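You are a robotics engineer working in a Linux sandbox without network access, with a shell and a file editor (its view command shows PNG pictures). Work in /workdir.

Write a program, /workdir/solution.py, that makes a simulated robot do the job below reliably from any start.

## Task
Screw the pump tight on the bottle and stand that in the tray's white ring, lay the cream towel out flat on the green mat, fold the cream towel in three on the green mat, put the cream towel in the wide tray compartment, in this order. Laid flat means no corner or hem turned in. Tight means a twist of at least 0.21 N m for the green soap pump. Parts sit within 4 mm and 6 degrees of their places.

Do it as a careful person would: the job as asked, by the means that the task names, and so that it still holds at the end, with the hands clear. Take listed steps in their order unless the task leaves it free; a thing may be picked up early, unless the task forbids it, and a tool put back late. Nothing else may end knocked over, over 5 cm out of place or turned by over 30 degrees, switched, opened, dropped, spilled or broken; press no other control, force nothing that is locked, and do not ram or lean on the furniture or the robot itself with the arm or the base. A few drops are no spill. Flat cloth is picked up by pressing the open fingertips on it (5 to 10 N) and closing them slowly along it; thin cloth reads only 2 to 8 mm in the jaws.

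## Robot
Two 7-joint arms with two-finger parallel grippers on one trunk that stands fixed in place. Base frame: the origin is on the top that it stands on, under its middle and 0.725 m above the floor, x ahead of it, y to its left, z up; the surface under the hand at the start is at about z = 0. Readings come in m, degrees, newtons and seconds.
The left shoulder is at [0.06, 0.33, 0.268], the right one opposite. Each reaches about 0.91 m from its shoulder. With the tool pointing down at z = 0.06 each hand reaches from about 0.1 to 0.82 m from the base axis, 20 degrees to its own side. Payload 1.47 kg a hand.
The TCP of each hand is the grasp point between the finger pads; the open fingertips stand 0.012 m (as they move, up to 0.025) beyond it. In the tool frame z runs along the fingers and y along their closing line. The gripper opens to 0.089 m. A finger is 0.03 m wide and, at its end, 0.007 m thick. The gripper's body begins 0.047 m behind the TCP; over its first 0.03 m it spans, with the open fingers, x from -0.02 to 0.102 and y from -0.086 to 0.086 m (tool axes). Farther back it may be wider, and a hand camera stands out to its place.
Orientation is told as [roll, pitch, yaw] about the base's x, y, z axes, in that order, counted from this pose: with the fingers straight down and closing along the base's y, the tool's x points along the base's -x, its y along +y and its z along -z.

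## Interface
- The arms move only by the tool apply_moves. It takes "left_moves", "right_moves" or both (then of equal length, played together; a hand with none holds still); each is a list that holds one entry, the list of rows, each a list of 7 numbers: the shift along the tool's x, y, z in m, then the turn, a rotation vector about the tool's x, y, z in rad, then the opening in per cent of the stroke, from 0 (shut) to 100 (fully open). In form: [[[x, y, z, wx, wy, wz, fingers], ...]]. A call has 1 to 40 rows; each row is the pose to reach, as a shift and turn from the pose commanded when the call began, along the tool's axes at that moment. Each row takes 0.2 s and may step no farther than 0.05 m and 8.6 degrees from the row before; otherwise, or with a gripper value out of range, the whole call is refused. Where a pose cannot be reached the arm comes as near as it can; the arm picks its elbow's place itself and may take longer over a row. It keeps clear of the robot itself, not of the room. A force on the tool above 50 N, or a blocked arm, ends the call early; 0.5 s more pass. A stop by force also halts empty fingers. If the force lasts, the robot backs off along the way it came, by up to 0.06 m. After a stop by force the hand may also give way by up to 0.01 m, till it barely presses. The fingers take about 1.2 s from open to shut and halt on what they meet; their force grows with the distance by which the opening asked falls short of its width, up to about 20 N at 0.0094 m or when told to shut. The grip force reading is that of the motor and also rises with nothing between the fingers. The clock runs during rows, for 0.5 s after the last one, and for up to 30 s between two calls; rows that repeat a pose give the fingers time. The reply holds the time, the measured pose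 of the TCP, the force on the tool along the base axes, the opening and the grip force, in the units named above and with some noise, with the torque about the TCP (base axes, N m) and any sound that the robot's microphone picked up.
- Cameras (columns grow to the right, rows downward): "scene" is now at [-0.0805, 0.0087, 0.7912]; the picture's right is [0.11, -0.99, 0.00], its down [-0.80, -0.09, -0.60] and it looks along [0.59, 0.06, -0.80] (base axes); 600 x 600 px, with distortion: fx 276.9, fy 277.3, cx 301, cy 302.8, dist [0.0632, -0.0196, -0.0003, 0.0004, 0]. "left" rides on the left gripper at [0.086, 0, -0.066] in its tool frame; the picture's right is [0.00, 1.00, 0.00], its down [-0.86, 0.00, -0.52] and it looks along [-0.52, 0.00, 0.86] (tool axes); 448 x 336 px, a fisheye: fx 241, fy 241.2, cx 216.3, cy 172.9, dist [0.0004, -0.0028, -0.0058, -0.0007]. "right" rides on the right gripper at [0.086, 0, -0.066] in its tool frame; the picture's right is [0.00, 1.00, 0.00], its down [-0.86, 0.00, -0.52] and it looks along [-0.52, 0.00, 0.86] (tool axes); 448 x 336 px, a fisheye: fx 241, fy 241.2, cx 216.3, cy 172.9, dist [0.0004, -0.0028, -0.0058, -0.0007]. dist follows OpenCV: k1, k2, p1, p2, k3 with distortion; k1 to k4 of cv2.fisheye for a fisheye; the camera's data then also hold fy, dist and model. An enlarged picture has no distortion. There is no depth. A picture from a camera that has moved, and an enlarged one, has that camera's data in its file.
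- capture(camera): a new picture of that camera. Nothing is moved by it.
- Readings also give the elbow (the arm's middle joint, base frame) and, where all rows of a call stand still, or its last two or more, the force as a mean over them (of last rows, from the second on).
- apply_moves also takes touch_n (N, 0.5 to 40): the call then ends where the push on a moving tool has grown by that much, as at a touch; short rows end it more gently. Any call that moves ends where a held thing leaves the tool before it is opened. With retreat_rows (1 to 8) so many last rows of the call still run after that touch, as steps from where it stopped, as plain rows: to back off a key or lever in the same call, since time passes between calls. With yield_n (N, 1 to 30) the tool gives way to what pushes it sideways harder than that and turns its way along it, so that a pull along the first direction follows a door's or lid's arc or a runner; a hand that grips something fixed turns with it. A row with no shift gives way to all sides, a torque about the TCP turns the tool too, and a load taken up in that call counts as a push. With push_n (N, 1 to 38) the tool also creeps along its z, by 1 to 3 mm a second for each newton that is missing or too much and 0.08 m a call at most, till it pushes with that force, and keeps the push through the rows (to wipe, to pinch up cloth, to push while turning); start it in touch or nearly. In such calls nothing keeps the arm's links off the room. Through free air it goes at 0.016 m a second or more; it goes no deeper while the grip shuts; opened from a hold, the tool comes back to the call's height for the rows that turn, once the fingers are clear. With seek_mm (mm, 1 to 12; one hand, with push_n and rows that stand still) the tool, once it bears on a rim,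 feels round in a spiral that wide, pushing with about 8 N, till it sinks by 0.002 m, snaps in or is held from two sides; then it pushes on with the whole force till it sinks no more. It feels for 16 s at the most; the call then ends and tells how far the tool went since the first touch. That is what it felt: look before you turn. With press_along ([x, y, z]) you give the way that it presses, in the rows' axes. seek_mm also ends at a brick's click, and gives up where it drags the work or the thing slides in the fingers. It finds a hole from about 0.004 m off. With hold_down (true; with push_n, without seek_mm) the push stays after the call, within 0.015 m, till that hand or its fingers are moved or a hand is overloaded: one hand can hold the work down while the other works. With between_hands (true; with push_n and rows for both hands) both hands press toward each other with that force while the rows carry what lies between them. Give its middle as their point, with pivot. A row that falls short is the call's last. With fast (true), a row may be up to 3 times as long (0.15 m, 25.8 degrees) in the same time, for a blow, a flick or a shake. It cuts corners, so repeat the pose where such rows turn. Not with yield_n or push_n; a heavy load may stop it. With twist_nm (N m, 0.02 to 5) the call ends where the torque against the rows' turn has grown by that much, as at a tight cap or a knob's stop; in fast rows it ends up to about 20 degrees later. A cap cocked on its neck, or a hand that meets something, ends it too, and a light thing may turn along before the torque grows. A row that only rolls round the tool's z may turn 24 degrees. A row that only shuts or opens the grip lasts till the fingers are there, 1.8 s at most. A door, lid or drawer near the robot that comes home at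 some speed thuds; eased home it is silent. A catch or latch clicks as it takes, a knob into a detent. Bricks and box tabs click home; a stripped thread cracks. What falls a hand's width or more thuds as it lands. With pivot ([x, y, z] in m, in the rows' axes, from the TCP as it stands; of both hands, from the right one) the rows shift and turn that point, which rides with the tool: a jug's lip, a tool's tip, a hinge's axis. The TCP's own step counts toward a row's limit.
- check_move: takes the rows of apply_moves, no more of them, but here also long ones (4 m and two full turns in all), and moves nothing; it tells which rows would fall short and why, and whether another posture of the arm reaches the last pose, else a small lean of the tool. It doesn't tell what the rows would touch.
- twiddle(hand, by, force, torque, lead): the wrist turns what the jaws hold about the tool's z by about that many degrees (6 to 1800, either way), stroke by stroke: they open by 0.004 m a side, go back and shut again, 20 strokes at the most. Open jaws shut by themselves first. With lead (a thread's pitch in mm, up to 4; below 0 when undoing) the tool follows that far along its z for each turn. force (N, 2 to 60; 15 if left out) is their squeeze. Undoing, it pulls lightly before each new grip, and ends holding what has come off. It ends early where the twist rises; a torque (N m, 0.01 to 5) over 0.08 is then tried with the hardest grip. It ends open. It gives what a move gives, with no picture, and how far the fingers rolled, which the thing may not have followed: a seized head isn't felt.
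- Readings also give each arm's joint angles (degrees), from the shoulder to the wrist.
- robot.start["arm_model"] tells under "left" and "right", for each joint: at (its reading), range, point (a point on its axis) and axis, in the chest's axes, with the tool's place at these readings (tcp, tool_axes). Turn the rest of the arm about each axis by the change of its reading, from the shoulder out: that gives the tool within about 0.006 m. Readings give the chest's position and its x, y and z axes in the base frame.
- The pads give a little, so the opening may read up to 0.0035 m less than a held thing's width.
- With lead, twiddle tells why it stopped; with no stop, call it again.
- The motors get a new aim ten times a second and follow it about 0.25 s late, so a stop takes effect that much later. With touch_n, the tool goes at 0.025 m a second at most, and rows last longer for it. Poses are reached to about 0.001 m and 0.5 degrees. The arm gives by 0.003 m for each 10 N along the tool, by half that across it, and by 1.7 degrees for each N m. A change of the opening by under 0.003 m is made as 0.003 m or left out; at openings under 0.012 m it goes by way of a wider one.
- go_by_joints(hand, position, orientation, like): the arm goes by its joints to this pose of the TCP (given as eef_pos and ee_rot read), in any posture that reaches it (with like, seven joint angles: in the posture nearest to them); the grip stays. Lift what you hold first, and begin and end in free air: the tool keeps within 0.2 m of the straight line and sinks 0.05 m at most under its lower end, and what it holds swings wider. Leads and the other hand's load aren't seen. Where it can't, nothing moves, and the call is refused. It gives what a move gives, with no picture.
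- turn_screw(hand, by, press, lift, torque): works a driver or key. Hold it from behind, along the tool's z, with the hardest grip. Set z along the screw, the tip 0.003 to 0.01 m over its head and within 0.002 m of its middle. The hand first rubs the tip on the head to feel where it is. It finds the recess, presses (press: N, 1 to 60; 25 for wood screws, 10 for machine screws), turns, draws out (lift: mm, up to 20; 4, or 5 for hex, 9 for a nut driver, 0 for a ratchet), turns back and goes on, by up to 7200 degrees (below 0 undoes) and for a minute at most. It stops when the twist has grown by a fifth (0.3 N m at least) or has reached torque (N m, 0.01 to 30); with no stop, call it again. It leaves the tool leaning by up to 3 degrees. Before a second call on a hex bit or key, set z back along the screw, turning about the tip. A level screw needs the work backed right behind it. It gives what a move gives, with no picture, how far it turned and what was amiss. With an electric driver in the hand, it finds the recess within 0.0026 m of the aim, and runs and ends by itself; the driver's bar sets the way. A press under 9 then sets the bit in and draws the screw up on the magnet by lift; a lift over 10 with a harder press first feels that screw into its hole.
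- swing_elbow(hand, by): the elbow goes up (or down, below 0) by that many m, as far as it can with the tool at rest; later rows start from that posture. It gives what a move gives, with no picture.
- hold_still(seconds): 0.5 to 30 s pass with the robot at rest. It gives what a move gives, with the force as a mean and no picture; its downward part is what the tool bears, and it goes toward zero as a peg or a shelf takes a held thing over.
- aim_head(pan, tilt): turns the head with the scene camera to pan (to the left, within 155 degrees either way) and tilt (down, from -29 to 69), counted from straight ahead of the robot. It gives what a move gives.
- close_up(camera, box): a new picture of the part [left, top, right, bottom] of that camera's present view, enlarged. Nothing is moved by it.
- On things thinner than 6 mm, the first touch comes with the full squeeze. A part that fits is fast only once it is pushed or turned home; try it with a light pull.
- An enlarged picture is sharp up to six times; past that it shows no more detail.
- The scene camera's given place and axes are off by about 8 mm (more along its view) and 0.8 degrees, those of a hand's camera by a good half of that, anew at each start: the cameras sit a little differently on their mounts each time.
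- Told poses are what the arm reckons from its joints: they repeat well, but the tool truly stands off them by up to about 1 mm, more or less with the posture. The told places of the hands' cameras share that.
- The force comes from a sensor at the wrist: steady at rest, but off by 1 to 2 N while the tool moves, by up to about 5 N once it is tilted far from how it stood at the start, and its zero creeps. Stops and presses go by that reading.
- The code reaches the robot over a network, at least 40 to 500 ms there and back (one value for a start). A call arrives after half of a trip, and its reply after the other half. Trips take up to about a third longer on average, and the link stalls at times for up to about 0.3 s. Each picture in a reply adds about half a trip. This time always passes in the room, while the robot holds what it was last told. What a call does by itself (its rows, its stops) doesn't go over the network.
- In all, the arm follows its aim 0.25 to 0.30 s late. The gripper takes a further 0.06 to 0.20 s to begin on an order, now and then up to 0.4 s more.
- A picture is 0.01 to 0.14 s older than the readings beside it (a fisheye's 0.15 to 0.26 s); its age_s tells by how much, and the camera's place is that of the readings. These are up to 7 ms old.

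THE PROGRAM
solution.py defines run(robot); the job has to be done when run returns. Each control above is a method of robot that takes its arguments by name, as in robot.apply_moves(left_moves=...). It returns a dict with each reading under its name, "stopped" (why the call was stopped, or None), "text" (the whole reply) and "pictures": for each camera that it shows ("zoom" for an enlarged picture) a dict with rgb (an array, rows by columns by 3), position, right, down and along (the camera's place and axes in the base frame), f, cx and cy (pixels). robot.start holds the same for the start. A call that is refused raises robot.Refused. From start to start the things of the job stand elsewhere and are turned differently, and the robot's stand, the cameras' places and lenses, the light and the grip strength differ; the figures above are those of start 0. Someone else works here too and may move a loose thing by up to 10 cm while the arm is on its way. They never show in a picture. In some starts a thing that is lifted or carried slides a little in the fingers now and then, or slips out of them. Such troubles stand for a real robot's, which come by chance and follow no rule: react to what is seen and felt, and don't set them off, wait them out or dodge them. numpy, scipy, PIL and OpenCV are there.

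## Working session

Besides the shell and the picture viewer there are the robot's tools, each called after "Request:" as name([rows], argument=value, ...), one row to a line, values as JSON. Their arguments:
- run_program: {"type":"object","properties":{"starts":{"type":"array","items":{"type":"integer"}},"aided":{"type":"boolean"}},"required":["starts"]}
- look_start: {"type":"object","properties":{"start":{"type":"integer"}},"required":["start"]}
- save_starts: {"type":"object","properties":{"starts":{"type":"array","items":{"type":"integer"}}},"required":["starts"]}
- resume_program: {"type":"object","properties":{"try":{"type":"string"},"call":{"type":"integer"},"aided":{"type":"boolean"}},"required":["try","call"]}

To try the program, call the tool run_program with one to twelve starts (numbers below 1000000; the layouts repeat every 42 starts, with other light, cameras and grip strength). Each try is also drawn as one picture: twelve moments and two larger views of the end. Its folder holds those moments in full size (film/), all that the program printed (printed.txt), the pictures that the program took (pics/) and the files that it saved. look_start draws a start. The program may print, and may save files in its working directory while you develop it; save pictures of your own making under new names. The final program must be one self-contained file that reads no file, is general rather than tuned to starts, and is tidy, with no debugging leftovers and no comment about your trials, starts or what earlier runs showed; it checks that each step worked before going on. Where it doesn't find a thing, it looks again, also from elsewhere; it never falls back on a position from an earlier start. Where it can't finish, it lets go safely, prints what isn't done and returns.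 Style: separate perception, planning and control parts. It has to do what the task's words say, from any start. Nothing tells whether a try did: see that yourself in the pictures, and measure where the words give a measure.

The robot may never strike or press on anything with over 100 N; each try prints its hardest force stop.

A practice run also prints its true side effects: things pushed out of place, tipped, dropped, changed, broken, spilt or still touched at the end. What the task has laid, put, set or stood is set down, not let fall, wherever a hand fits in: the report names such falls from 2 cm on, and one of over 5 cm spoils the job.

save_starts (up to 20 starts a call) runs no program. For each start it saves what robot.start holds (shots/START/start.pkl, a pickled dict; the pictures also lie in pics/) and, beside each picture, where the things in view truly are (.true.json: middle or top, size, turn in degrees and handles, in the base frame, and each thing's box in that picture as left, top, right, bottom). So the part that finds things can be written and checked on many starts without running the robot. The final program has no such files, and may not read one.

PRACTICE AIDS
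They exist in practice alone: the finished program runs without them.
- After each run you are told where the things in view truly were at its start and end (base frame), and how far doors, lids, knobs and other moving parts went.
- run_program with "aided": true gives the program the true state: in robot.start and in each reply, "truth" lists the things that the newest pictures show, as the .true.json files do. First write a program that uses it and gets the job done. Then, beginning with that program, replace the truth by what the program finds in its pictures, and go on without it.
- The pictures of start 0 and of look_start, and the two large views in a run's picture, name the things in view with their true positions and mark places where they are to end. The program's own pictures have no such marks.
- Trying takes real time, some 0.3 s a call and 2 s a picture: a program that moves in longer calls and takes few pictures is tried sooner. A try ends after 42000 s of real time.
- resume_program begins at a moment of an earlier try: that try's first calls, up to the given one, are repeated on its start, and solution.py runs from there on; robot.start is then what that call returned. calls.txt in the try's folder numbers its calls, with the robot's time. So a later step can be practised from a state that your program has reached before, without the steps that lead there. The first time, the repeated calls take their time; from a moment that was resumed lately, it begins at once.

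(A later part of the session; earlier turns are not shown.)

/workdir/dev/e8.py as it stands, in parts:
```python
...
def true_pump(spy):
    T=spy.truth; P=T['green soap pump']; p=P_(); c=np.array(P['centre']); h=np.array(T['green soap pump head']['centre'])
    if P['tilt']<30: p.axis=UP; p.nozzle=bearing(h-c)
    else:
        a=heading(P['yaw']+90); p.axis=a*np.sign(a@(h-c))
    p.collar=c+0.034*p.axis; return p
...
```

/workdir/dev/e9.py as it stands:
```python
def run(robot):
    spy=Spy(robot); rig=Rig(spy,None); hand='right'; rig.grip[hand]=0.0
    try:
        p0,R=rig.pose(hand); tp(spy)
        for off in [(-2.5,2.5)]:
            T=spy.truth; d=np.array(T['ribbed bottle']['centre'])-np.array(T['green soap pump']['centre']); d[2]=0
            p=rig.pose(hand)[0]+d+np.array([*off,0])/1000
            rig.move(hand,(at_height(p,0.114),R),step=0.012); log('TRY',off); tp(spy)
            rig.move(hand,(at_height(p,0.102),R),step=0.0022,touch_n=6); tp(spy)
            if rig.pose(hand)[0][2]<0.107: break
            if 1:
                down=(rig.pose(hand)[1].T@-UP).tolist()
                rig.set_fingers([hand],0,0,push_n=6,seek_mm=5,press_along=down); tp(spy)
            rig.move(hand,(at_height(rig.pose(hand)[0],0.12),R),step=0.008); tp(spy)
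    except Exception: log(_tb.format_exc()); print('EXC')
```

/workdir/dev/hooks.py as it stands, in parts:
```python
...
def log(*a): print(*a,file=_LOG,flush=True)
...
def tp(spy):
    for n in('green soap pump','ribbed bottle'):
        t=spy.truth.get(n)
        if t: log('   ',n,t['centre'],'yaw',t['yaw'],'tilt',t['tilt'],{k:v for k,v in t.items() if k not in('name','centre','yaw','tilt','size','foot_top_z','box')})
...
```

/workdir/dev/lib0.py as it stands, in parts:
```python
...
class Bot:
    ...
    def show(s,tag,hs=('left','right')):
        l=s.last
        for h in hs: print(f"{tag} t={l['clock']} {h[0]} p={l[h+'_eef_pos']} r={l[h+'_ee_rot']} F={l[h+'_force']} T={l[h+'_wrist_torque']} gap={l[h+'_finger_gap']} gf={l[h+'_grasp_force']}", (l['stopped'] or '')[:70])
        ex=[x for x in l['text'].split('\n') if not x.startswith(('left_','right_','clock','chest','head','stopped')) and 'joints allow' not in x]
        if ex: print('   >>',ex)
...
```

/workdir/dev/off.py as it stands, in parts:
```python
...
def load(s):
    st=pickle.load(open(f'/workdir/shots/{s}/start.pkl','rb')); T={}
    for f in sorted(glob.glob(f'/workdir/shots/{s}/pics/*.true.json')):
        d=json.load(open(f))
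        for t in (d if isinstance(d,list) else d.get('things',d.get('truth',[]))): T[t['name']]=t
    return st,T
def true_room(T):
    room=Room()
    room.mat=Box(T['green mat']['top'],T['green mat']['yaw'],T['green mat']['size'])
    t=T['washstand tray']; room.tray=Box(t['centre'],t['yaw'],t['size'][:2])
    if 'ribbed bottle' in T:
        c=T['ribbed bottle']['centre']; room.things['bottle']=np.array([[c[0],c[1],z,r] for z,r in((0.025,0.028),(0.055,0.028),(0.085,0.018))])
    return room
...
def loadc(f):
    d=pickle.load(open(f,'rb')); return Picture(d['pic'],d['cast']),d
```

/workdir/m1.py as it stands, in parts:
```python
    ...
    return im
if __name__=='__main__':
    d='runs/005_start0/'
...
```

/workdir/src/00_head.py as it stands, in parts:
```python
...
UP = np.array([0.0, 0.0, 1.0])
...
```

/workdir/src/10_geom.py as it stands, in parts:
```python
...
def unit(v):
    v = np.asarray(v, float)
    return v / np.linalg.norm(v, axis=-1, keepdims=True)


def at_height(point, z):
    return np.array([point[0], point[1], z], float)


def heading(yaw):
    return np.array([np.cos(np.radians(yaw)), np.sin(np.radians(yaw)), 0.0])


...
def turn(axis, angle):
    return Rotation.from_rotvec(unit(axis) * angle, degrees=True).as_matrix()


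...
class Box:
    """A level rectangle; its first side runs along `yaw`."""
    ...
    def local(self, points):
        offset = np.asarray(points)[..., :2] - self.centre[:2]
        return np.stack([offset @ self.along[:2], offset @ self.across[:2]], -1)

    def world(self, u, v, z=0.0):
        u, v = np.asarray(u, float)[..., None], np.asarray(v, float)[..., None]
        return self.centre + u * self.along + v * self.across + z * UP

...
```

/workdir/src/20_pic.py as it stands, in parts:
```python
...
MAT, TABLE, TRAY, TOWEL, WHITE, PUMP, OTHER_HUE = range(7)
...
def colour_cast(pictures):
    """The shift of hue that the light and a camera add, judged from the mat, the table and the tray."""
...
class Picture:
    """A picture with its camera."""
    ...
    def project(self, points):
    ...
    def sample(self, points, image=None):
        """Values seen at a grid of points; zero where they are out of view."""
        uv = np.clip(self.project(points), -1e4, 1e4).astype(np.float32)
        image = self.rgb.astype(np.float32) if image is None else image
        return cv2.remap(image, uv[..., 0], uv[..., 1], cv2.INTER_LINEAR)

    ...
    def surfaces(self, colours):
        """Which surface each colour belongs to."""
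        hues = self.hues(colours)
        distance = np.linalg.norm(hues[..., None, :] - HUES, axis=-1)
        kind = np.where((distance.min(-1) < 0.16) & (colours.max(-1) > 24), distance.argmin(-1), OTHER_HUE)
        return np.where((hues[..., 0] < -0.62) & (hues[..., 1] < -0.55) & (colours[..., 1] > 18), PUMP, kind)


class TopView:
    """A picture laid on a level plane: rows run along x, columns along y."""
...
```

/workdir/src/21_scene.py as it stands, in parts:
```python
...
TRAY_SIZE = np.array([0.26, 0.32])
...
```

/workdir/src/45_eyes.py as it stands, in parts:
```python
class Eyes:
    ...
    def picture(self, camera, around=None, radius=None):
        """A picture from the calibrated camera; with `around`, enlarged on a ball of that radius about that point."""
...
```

View /workdir/v/a.png

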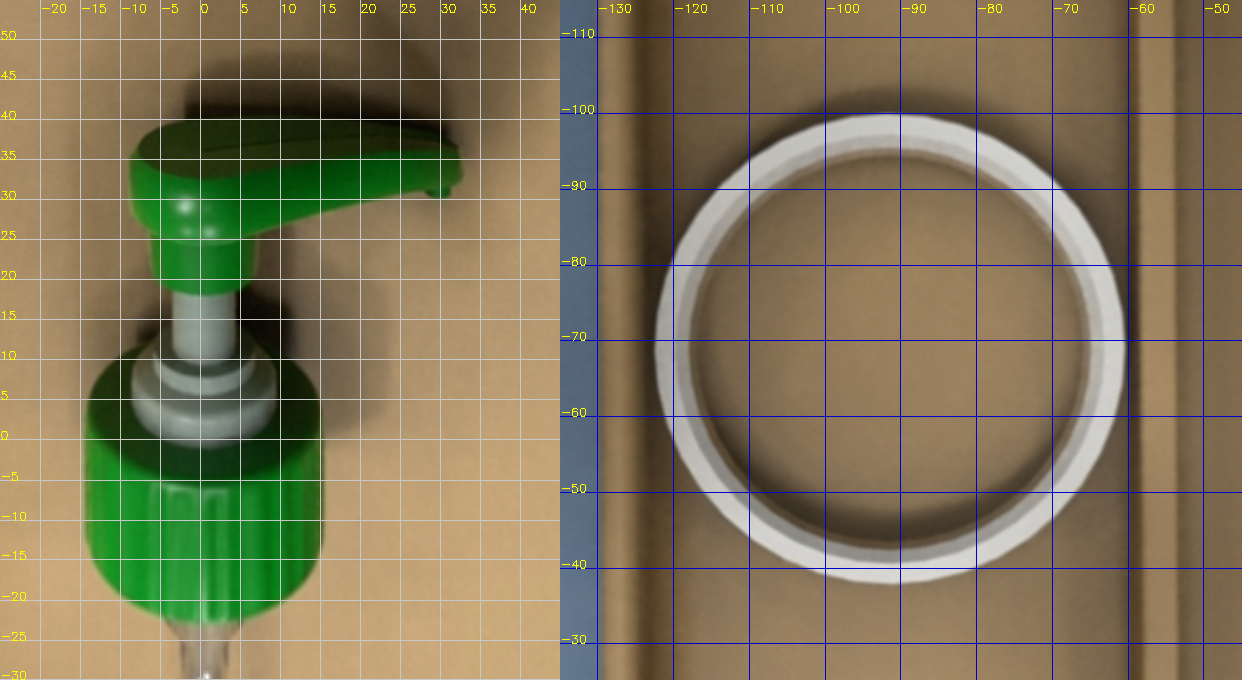

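```bash
cd /workdir; cat > src/22_pump_see.py <<'E'
# ---------------------------------------------------------------- perception: the pump, the bottle and the ring

def hoop(radius, height, out=0.0):
    angles = np.linspace(0, 2 * np.pi, 24, endpoint=False)
    return np.column_stack([out + radius * np.cos(angles), radius * np.sin(angles), np.full(24, height)])


# The pump's green parts as convex shapes, from the collar's middle: x along the nozzle, z up the stem.
PUMP_PARTS = [np.vstack([hoop(*h) for h in part]) for part in (
    [(0.0145, -0.0085), (0.0145, 0.006), (0.012, 0.0085)],
    [(0.0065, 0.024), (0.0065, 0.033)],
    [(0.0085, 0.032), (0.0085, 0.038), (0.006, 0.0405), (0.003, 0.034, 0.029), (0.003, 0.038, 0.029)])]
PUMP_GREEN_MIDDLE = np.array([0.003, 0.0, 0.013])
COLLAR_RADIUS = 0.0145
BOTTLE_RADIUS = 0.025
NECK_HEIGHT = 0.091
NECK_CIRCLE = (0.0102, 0.0032)      # radius of a white circle, and how far beside it the white has ended
RING_CIRCLE = (0.029, 0.0045)
RING_HEIGHT = 0.012
RING_IN_TRAY = np.array([-0.0915, -0.069])
COMPARTMENT_IN_TRAY = np.array([0.035, 0.0])
COMPARTMENT_SIZE = np.array([0.178, 0.306])


class Pump:
    """The middle of the pump's collar, and its axes: nozzle, side, stem."""

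    def __init__(self, collar, axes, match=0.0):
        self.collar, self.axes, self.match = collar, axes, match
        self.nozzle, self.stem = axes[:, 0], axes[:, 2]
        self.upright = self.stem[2] > 0.7

    def moved(self, change):
        return Pump(self.collar + self.axes @ change[:3], self.axes @ Rotation.from_rotvec(change[3:], degrees=True).as_matrix())


class PumpView:
    """Matches the pump's shape to the green in a picture."""

    def __init__(self, picture):
        self.picture = picture
        colours = cv2.GaussianBlur(picture.rgb.astype(np.float32), (0, 0), 1.0)
        hues, lit = picture.hues(colours), colours.max(-1) > 16
        green = lit & (hues.max(-1) < -0.42)
        ground = np.isin(picture.surfaces(colours), (MAT, TABLE, TRAY)) | (lit & (hues[..., 0] > 0.1))
        self.evidence = np.where(green, 1.0, np.where(ground, -1.0, -0.1)).astype(np.float32)
        self.green = max(green.sum(), 1)

    def match(self, pump):
        shape = np.zeros(self.evidence.shape, np.uint8)
        for part in PUMP_PARTS:
            outline = np.clip(self.picture.project(pump.collar + part @ pump.axes.T), -2e3, 2e3)
            cv2.fillConvexPoly(shape, cv2.convexHull(np.round(outline * 16).astype(np.int32)), 1, shift=4)
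        area = cv2.countNonZero(shape)
        return cv2.mean(self.evidence, shape)[0] * area / self.green

    def fit(self, guess, spread):
        """The best match about a guess; `spread` tells how far off that may be, along and about its own axes."""
        spread, best = np.asarray(spread, float), np.zeros(6)
        for size in (0.8, 0.25):
            best = optimize.minimize(lambda x: 0.004 * x @ x - self.match(guess.moved(x * spread)), best, method="Nelder-Mead",
                                     options={"initial_simplex": best + size * np.vstack([np.zeros(6), np.eye(6)]),
                                              "xatol": 0.015, "fatol": 3e-4, "maxfev": 350}).x
        pump = guess.moved(best * spread)
        return Pump(pump.collar, pump.axes, self.match(pump))

    def find(self, spot, floor, with_bottle):
        """The pump that is seen towards a spot: lying on the floor, or upright on the bottle."""
        lying = [(floor + (BOTTLE_RADIUS if with_bottle else COLLAR_RADIUS),
                  np.column_stack([heading(yaw + 90) * side, UP * side, heading(yaw)]))
                 for yaw in range(0, 360, 15) for side in (1, -1)]
        upright = [(floor + NECK_HEIGHT, turn(UP, yaw)) for yaw in range(0, 360, 15)]
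        eye, fits = self.picture.position, []
        for poses, spread in ((lying, (0.005, 0.001, 0.005, 4, 10, 25)), (upright, (0.005, 0.005, 0.002, 2, 2, 20))):
            guesses = []
            for height, axes in poses:
                middle = axes @ PUMP_GREEN_MIDDLE
                guesses.append(Pump(eye + (spot - eye) * (height + middle[2] - eye[2]) / (spot[2] - eye[2]) - middle, axes))
            fits += [self.fit(guess, spread) for guess in sorted(guesses, key=self.match)[-2:]]
        return max(fits, key=lambda pump: pump.match)


def green_spots(picture, centre, radius):
    """Where there are green patches of about the pump's size, the nearest to the centre first."""
    view = TopView(picture, centre, radius, 0.002, 0.02)
    green = ndimage.binary_opening(view.kind == PUMP)
    labels, count = ndimage.label(ndimage.binary_dilation(green, iterations=6))
    patches = [view.points[green & (labels == k + 1)] for k in range(count)]
    spots = [patch.mean(0) for patch in patches if 2.5e-4 < len(patch) * view.cell ** 2 < 6e-3]
    return sorted(spots, key=lambda spot: np.linalg.norm(spot - centre))


def find_circle(picture, centre, reach, circle):
    """The middle of a level white circle within reach of a point, and how plainly it shows."""
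    radius, width = circle
    neutral = picture.rgb / np.exp([picture.cast[0], 0.0, picture.cast[1]])
    light = cv2.GaussianBlur(np.log(neutral.min(-1) + 10).astype(np.float32), (0, 0), 0.7)
    spokes = np.array([heading(yaw) for yaw in range(0, 360, 15)])
    offsets = (radius + np.array([-width, 0, width]))[:, None, None] * spokes

    def contrast(inner, on, outer):
        ridge = np.sort(np.minimum(on - inner, on - outer) + 0.25 * (2 * on - inner - outer), axis=0)
        return ridge[2:-6].mean(0)
    cell = width / 3
    margin = int((radius + width) / cell) + 2
    ticks = np.arange(-int(reach / cell) - margin, int(reach / cell) + margin + 1) * cell
    grid = centre + np.stack(np.broadcast_arrays(ticks[:, None], ticks[None, :], 0.0), -1)
    plane, count = picture.sample(grid, light), len(ticks) - 2 * margin
    shifted = [np.array([plane[i:i + count, j:j + count] for i, j in margin + np.round(o[:, :2] / cell).astype(int)])
               for o in offsets]
    middle = grid[margin:-margin, margin:-margin].reshape(-1, 3)[contrast(*shifted).argmax()]
    for step in (cell / 2, cell / 8):
        near = middle + np.array([(i, j, 0) for i in range(-4, 5) for j in range(-4, 5)]) * step
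        scores = contrast(*(picture.sample(o[:, None] + near, light) for o in offsets))
        middle = near[scores.argmax()]
    return middle, float(scores.max())


def oriented_tray(tray, ring):
    """The tray turned so that its wide compartment lies along its first axis, and set by its ring."""
    yaw = tray.yaw + (180 if tray.local(ring)[0] > 0 else 0)
    return Box(Box(ring, yaw, tray.size).world(*-RING_IN_TRAY), yaw, tray.size)


E
cat > /tmp/p1.py <<'E'
exec(open('/workdir/dev/off.py').read())
import time
def tpump(T):
    P=T['green soap pump']; c=np.array(P['centre']); h=np.array(T['green soap pump head']['centre'])
    if P['tilt']<30: a=UP
    else: a=heading(P['yaw']+90); a=a*np.sign(a@(h-c))
    n=h-c; n=unit(n-a*(n@a)); return Pump(c+0.034*a,np.column_stack([n,np.cross(a,n),a]))
def draw(p,pump):
    im=np.clip(p.rgb*1.3,0,255).astype(np.uint8)[:,:,::-1].copy()
    for part in PUMP_PARTS: cv2.polylines(im,[cv2.convexHull(np.round(p.project(pump.collar+part@pump.axes.T)*16).astype(np.int32))],True,(0,0,255),1,shift=4)
    return cv2.resize(im,(336,336))
if __name__=='__main__':
  ims=[]
  for s in (0,1,2,11,29):
    fs=sorted(glob.glob(f'runs/012_start{s}/c[0-9]*.pkl')); row=[]
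    p,d=loadc(fs[0]); T=d['truth']; t=T['washstand tray']; tray=Box(t['centre'],t['yaw'],TRAY_SIZE); B=np.array(T['ribbed bottle']['centre'])
    t0=time.time(); r,sr=find_circle(p,at_height(tray.centre,RING_HEIGHT),0.22,RING_CIRCLE); n,sn=find_circle(p,at_height(tray.centre,0.096),0.25,NECK_CIRCLE)
    print(s,'overview ring',tray.local(r),round(sr,2),'neck',(n-B)[:2]*1000,round(sn,2),[ (g-tpump(T).collar).round(3) for g in green_spots(p,tray.centre,0.35)],round(time.time()-t0,1))
    p,d=loadc(fs[1]); r,sr=find_circle(p,r,0.02,RING_CIRCLE); p,d=loadc(fs[2]); n,sn=find_circle(p,n,0.02,NECK_CIRCLE)
    print('   close ring',tray.local(r),round(sr,2),'neck',(n-B)[:2]*1000,round(sn,2))
    for k in (3,4,6):
        if k>=len(fs): row.append(row[-1]*0); continue
        p,d=loadc(fs[k]); tp=tpump(d['truth']); V=PumpView(p); t0=time.time()
        if k==4: f=V.fit(tp.moved(np.array([0,0.002,0.001,2,0,0])),(0.001,0.004,0.003,5,0.5,10))
        else: f=V.find(green_spots(p,tp.collar,0.1)[0],0.005,False)
        print('   ',k,(tp.axes.T@(f.collar-tp.collar)*1000).round(1),Rotation.from_matrix(tp.axes.T@f.axes).as_rotvec(degrees=True).round(1),round(f.match,2),round(time.time()-t0,1)); row.append(draw(p,f))
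    ims.append(np.vstack(row))
  cv2.imwrite('v/a.png',np.hstack(ims))
E
python3 /tmp/p1.py
```

```text
0 overview ring [-0.0947 -0.07  ] 0.84 neck [-1.     -0.5333] 0.06 [array([0.004, 0.012, 0.   ])] 0.3
   close ring [-0.0938 -0.0686] 1.27 neck [-0.8667 -0.5333] 0.1
    3 [ 1.  -0.1 -1.8] [ -0.2  -0.6 -14.9] 0.95 0.4
    4 [0.1 1.  1.6] [ 4.5  0.  -7.9] 0.84 0.1
1 overview ring [-0.0924 -0.0721] 0.7 neck [-107.4667    7.2667] 0.06 [array([-0.005, -0.013,  0.   ])] 0.2
   close ring [-0.0913 -0.0711] 1.14 neck [-129.3333  -14.6   ] 0.0
    3 [ 2.  -0.5 -1.9] [  0.8  -0.3 -11.5] 0.96 0.4
    4 [-0.1 -2.   1.6] [ 4.9 -0.   0.1] 0.91 0.1
    6 [ 2.4  1.2 -3. ] [0.  1.7 3.5] 0.92 0.3
2 overview ring [-0.0945 -0.0698] 0.76 neck [-71.2     57.8667] 0.12 [array([ 0.013, -0.002,  0.   ])] 0.3
   close ring [-0.0914 -0.069 ] 1.37 neck [-93.0667  36.    ] 0.0
    3 [ 0.9  1.  -4.1] [ -2.7  -0.1 -15.4] 0.93 0.4
    4 [ 0.4 -1.6  1.6] [ 3.5 -0.1  7.2] 0.7 0.1
    6 [-2.8 -0.2 -3. ] [0.1 1.1 5.6] 0.94 0.2
11 overview ring [-0.0961 -0.0716] 0.7 neck [1.4667 0.6   ] 0.07 [array([-0.01 ,  0.004,  0.   ])] 0.2
   close ring [-0.0941 -0.0698] 1.28 neck [ 0.5333 -0.2   ] 0.1
    3 [ 1.4 -0.4 -3.3] [ -0.    0.1 -11.2] 0.94 0.4
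    4 [ 0.2 -2.5  2.7] [ 3.2 -0.   3. ] 0.92 0.1
    6 [ 0.7  0.3 -1.8] [0.1 1.3 6. ] 0.94 0.2
29 overview ring [-0.094 -0.071] 0.75 neck [ 73.4667 292.2   ] 0.21 [array([-0.013,  0.003,  0.   ])] 0.2
   close ring [-0.0927 -0.0693] 1.19 neck [ 51.6    270.3333] 0.0
    3 [ 2.6  0.2 -1.6] [ -0.4  -1.2 -14.8] 0.94 0.4
    4 [ 1.1 -2.3  1.2] [ 2.5 -0.2  6.9] 0.89 0.1
    6 [ 64.1   1.4 -78.8] [-29.8  92.  -20.6] 0.54 0.3
```

View /workdir/v/a.png

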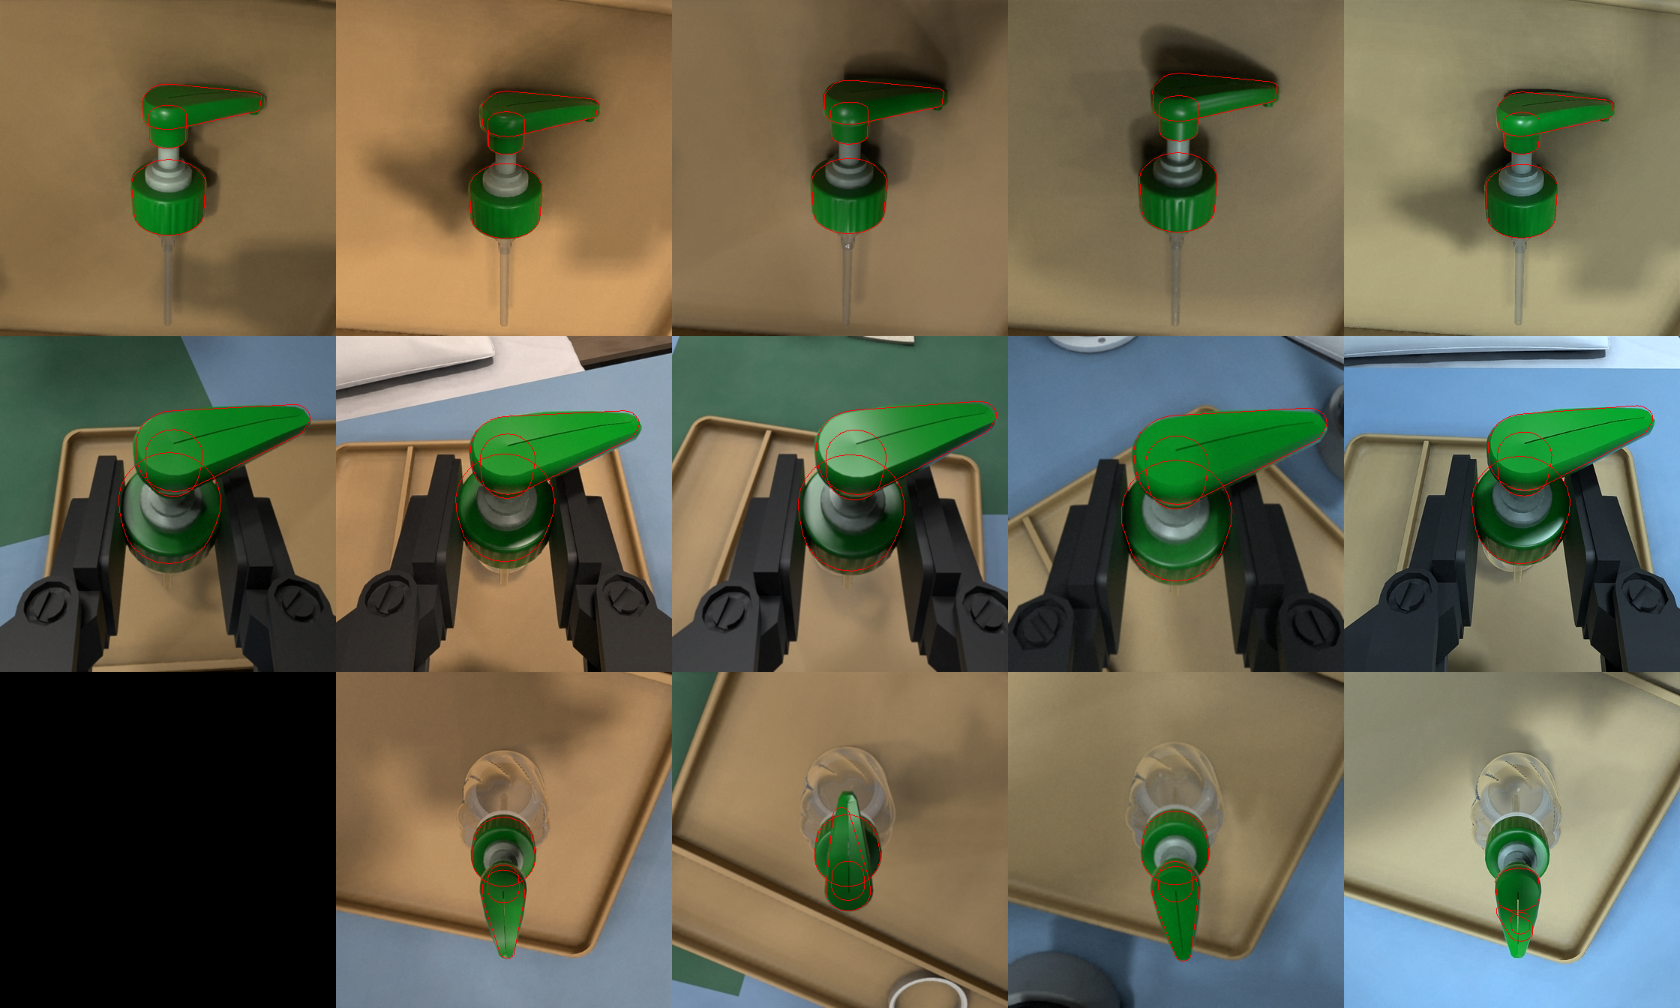

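```bash
cd /workdir; python3 - <<'E'
exec(open('/workdir/dev/off.py').read())
cols=[]
for s in (0,1,2,11,29):
    fs=sorted(glob.glob(f'runs/012_start{s}/c[0-9]*.pkl')); col=[]
    for k in (0,2):
        p,d=loadc(fs[k]); B=np.array(d['truth']['ribbed bottle']['centre']); v=TopView(p,B,0.04,0.00025,0.096); c=v.colours/np.exp([p.cast[0],0,p.cast[1]])
        col.append(np.clip(c*1.4,0,255).astype(np.uint8)[:,:,::-1])
        if k==2:
            r=np.linalg.norm(v.points[...,:2]-B[:2],axis=-1); prof=np.array([c[(r>=a)&(r<a+0.001)].mean(0) for a in np.arange(0.004,0.022,0.001)])
            print(s,'B',prof[:,2].round().astype(int),'B/R',np.round(prof[:,2]/prof[:,0]*100).astype(int))
        else: print((p.position-B).round(2))
    cols.append(np.vstack(col))
cv2.imwrite('v/a.png',np.hstack(cols))
E
```

```text
[ 0.06 -0.04  0.31]
0 B [ 55  55  56  56  56  70  91 110 102  88  80  75  66  63  62  62  61  58] B/R [63 63 63 63 63 69 80 92 92 89 89 87 79 72 67 62 59 58]
[-0.05  0.04  0.31]
1 B [ 75  76  75  76  77  95 110 122 120 112  99  91  83  80  80  80  78  79] B/R [66 66 65 65 67 75 81 86 91 90 88 87 82 74 69 65 61 60]
[-0.04 -0.07  0.31]
2 B [ 61  61  61  61  66  85  95  99 101  92  82  76  69  65  65  65  64  64] B/R [64 64 64 65 71 78 82 85 90 90 88 84 77 70 66 63 60 59]
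[0.04 0.07 0.31]
11 B [ 72  73  73  73  73  81 108 119 112  94  88  83  77  76  75  73  74  75] B/R [69 69 69 69 68 65 80 93 91 87 87 85 79 75 69 64 63 64]
[0.03 0.07 0.31]
29 B [ 68  68  68  69  69  79 117 134 126 103  96  87  81  78  78  77  74  72] B/R [69 69 69 69 69 69 83 92 92 89 89 87 83 78 72 65 62 62]
```

View /workdir/v/a.png

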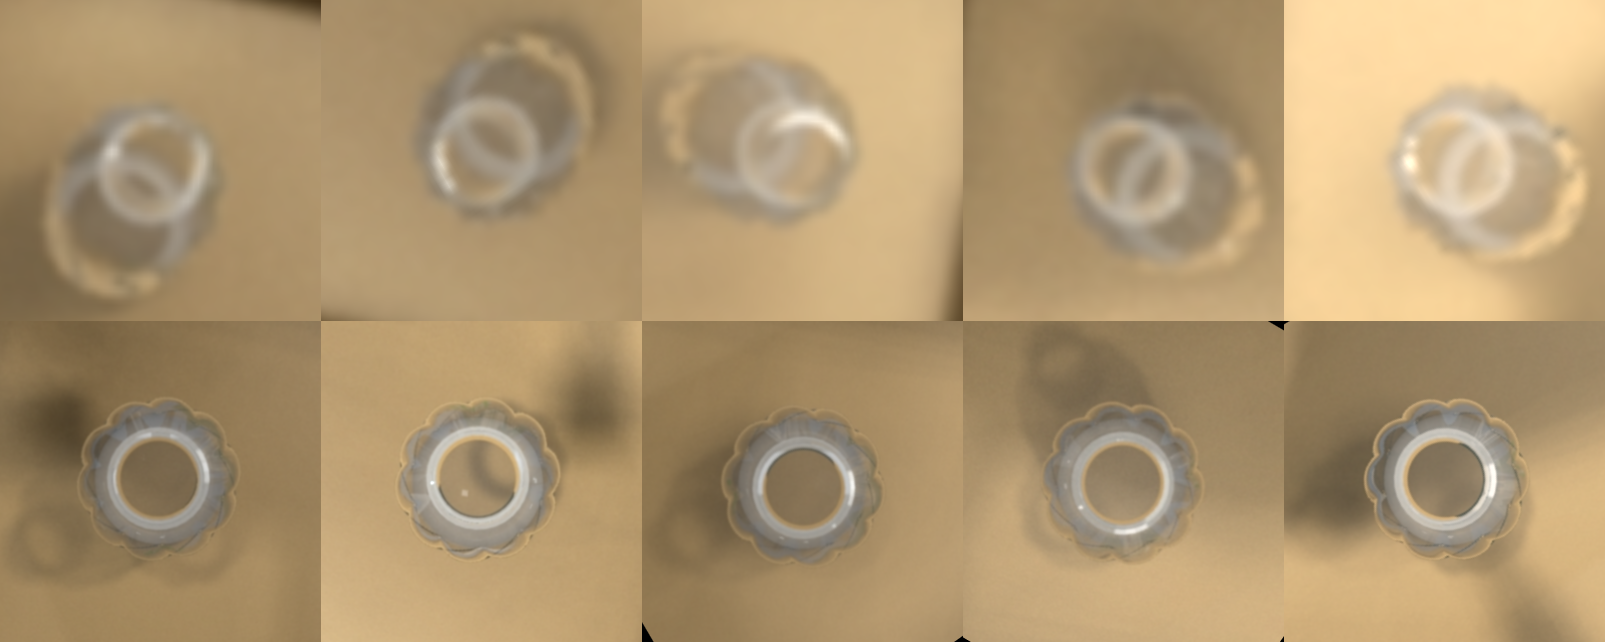

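```bash
cd /workdir; sed -i 's/^NECK_CIRCLE = (0.0102, 0.0032)/NECK_CIRCLE = (0.0116, 0.0035)/; s/^RING_IN_TRAY = .*/RING_IN_TRAY = np.array([-0.0925, -0.0695])/' src/22_pump_see.py; python3 /tmp/p1.py | grep -E "ring"; cat > /tmp/p2.py <<'E'
exec(open('/workdir/dev/off.py').read())
# ring side and neck detection in the start pictures (uncalibrated)
n=0
for s in range(42):
    st,T=load(s); t=T['washstand tray']; tray=Box(t['centre'],t['yaw'],TRAY_SIZE); out=[]
    for cam,data in st['pictures'].items():
        p=Picture(data); p=Picture(data,colour_cast([p]))
        r,sr=find_circle(p,at_height(tray.centre,RING_HEIGHT),0.2,RING_CIRCLE)
        if sr>0.3: out.append((cam[0],tray.local(r).round(3).tolist(),round(sr,2)))
    print(s,out[:2])
E
python3 /tmp/p2.py
```

```text
0 overview ring [-0.0947 -0.07  ] 0.84 neck [ 1.4583 -1.5   ] 0.23 [array([0.004, 0.012, 0.   ])] 0.3
   close ring [-0.0938 -0.0686] 1.27 neck [-0.5833  0.1042] 0.57
1 overview ring [-0.0924 -0.0721] 0.7 neck [-1.7708  0.75  ] 0.26 [array([-0.005, -0.013,  0.   ])] 0.2
   close ring [-0.0913 -0.0711] 1.14 neck [-1.7708 -1.1458] 0.58
2 overview ring [-0.0945 -0.0698] 0.76 neck [-72.8542  57.1875] 0.14 [array([ 0.013, -0.002,  0.   ])] 0.3
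   close ring [-0.0914 -0.069 ] 1.37 neck [-53.3125  37.0625] 0.0
11 overview ring [-0.0961 -0.0716] 0.7 neck [2.4583 2.1458] 0.23 [array([-0.01 ,  0.004,  0.   ])] 0.2
   close ring [-0.0941 -0.0698] 1.28 neck [ 0.7083 -0.7708] 0.49
29 overview ring [-0.094 -0.071] 0.75 neck [0.     2.6458] 0.16 [array([-0.013,  0.003,  0.   ])] 0.2
   close ring [-0.0927 -0.0693] 1.19 neck [-1.1667  0.4583] 0.59
0 [('r', [-0.095, -0.073], 0.44)]
1 [('r', [-0.091, -0.066], 0.44), ('l', [-0.095, -0.07], 0.47)]
2 []
3 [('r', [-0.098, -0.076], 0.35)]
4 [('r', [-0.091, -0.075], 0.89), ('l', [-0.08, -0.076], 0.32)]
5 [('r', [-0.097, -0.065], 0.34), ('l', [-0.087, -0.069], 0.47)]
6 [('r', [-0.093, -0.069], 0.92)]
7 [('r', [-0.095, -0.073], 0.69), ('l', [-0.104, -0.069], 0.38)]
8 [('r', [-0.095, -0.075], 0.63)]
9 [('r', [-0.098, -0.08], 0.44)]
10 [('r', [-0.102, -0.068], 0.38), ('l', [-0.095, -0.063], 0.64)]
11 [('r', [-0.09, -0.074], 0.69), ('l', [-0.094, -0.065], 0.75)]
12 [('l', [-0.085, -0.065], 0.65)]
13 []
14 [('r', [-0.093, -0.068], 0.36)]
15 []
16 [('r', [-0.098, -0.071], 0.65)]
17 [('r', [-0.088, -0.073], 0.48), ('l', [-0.093, -0.069], 0.86)]
18 [('r', [-0.094, -0.079], 0.7)]
19 [('r', [-0.098, -0.073], 0.53), ('l', [-0.097, -0.068], 0.8)]
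20 [('r', [-0.096, -0.067], 0.41)]
21 []
22 [('r', [-0.095, -0.075], 0.76)]
23 [('r', [-0.102, -0.066], 0.47), ('l', [-0.101, -0.071], 0.66)]
24 [('r', [-0.096, -0.066], 0.71), ('l', [-0.092, -0.084], 0.61)]
25 [('r', [-0.097, -0.073], 0.49)]
26 [('r', [-0.099, -0.075], 0.65), ('l', [-0.094, -0.063], 0.58)]
27 [('r', [-0.098, -0.076], 0.78), ('l', [-0.09, -0.07], 0.53)]
28 [('r', [-0.095, -0.074], 0.92)]
29 []
30 [('r', [-0.085, -0.067], 0.4), ('l', [-0.096, -0.07], 0.71)]
31 [('r', [-0.097, -0.07], 0.5)]
32 [('r', [-0.093, -0.072], 0.67)]
33 [('r', [-0.09, -0.068], 0.32), ('l', [-0.093, -0.06], 0.45)]
34 [('r', [-0.091, -0.071], 0.63)]
35 [('r', [-0.103, -0.076], 0.67)]
36 [('r', [-0.092, -0.076], 0.56), ('l', [-0.103, -0.075], 0.64)]
37 [('r', [-0.091, -0.073], 0.5)]
38 [('r', [-0.094, -0.071], 0.39), ('l', [-0.104, -0.073], 0.55)]
39 [('r', [-0.101, -0.074], 0.56), ('l', [-0.095, -0.069], 0.4)]
40 [('l', [-0.083, -0.064], 0.47)]
41 [('r', [-0.093, -0.062], 0.8), ('l', [-0.097, -0.077], 0.74)]
```

```bash
cd /workdir; python3 - <<'E'
import re
s=open('src/22_pump_see.py').read()
a=s.index('def find_circle'); b=s.index('def oriented_tray')
s=s[:a]+'''def find_circles(picture, centre, reach, circles):
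    """Where white circles stand one above the other within reach of a point, and how plainly they show."""
    neutral = picture.rgb / np.exp([picture.cast[0], 0.0, picture.cast[1]])
    light = cv2.GaussianBlur(np.log(neutral.min(-1) + 10).astype(np.float32), (0, 0), 0.7)
    spokes = np.array([heading(yaw) for yaw in range(0, 360, 15)])
    offsets = [(radius + np.array([-width, 0, width]))[:, None, None] * spokes + UP * height for radius, width, height in circles]

    def contrast(inner, on, outer):
        ridge = np.sort(np.minimum(on - inner, on - outer) + 0.25 * (2 * on - inner - outer), axis=0)
        return ridge[2:-6].mean(0)
    cell, margin, count = 0.0012, 30, 2 * int(reach / 0.0012) + 1
    ticks = (np.arange(count + 2 * margin) - count // 2 - margin) * cell
    grid, scores = centre + np.stack(np.broadcast_arrays(ticks[:, None], ticks[None, :], 0.0), -1), 0.0
    for rims in offsets:
        plane = picture.sample(grid + UP * rims[0, 0, 2], light)
        cells = margin + np.round(rims[..., :2] / cell).astype(int)
        scores = scores + contrast(*(np.array([plane[i:i + count, j:j + count] for i, j in rim]) for rim in cells))
    middle = grid[margin:-margin, margin:-margin].reshape(-1, 3)[scores.argmax()]
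    for step in (cell / 2, cell / 8):
        near = middle + np.array([(i, j, 0) for i in range(-4, 5) for j in range(-4, 5)]) * step
        scores = sum(contrast(*(picture.sample(rim[:, None] + near, light) for rim in rims)) for rims in offsets)
        middle = near[scores.argmax()]
    return middle, float(scores.max())


'''+s[b:]
s=re.sub(r'NECK_HEIGHT = .*?RING_HEIGHT = 0.012\n','''NECK_HEIGHT = 0.091
# White circles: radius, how far beside it the white has ended, and height over the floor that they stand on.
NECK_CIRCLE = (0.0116, 0.0035, NECK_HEIGHT)
BASE_CIRCLE = (0.0215, 0.0055, 0.004)
RING_CIRCLE = (0.029, 0.0045, 0.007)
''',s,flags=re.S)
open('src/22_pump_see.py','w').write(s)
E
cat > /tmp/p3.py <<'E'
exec(open('/workdir/dev/off.py').read())
for s in (0,1,2,11,29):
    fs=sorted(glob.glob(f'runs/012_start{s}/c[0-9]*.pkl'))
    p,d=loadc(fs[0]); T=d['truth']; t=T['washstand tray']; tray=Box(t['centre'],t['yaw'],TRAY_SIZE); B=at_height(T['ribbed bottle']['centre'],0.005)
    n,sn=find_circles(p,at_height(tray.centre,0.005),0.25,[NECK_CIRCLE,BASE_CIRCLE]); print(s,((n-B)[:2]*1000).round(1),round(sn,2),end=' | ')
    for k in (0,2):
      p,d=loadc(fs[k])
      for c in ((0.0215,0.0055,0.004),(0.02,0.005,0.004),(0.023,0.005,0.004),(0.0215,0.004,0.004)):
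        n,sn=find_circles(p,B,0.003,[c]); print(((n-B)[:2]*1000).round(0),round(sn,2),end=' ')
      print(end=' | ')
    print()
E
python3 /tmp/p3.py
```

```text
0 [ 0.7 -0.8] 0.4 | [-0. -0.] 0.22 [ 0. -0.] 0.22 [ 0. -0.] 0.04 [ 0. -1.] 0.12  | [1. 3.] -0.06 [-1. -1.] 0.24 [1. 5.] -0.12 [2. 3.] -0.08  | 
1 [-1.5  0.4] 0.39 | [ 0. -0.] 0.19 [-0. -0.] 0.21 [-0. -0.] 0.01 [0. 0.] 0.1  | [1. 1.] 0.01 [-3. -0.] 0.17 [ 3. -4.] -0.07 [ 2. -1.] -0.04  | 
2 [0.1 0. ] 0.12 | [ 1. -0.] 0.08 [ 1. -0.] 0.11 [-3.  2.] -0.02 [ 1. -0.] 0.04  | [-1. -2.] -0.08 [3. 1.] 0.23 [-3. -2.] -0.16 [-2.  1.] -0.08  | 
11 [2.  1.7] 0.32 | [ 1. -0.] 0.16 [1. 0.] 0.15 [1. 0.] 0.03 [ 1. -0.] 0.1  | [ 1. -5.] -0.03 [1. 0.] 0.24 [-5.  5.] -0.11 [ 1. -5.] -0.06  | 
29 [-0.   2.2] 0.31 | [-0.  1.] 0.17 [-0.  1.] 0.2 [-0.  1.] 0.01 [0. 1.] 0.09  | [2. 2.] -0.02 [-1. -2.] 0.14 [-4.  4.] -0.13 [1. 2.] -0.08  | 
```

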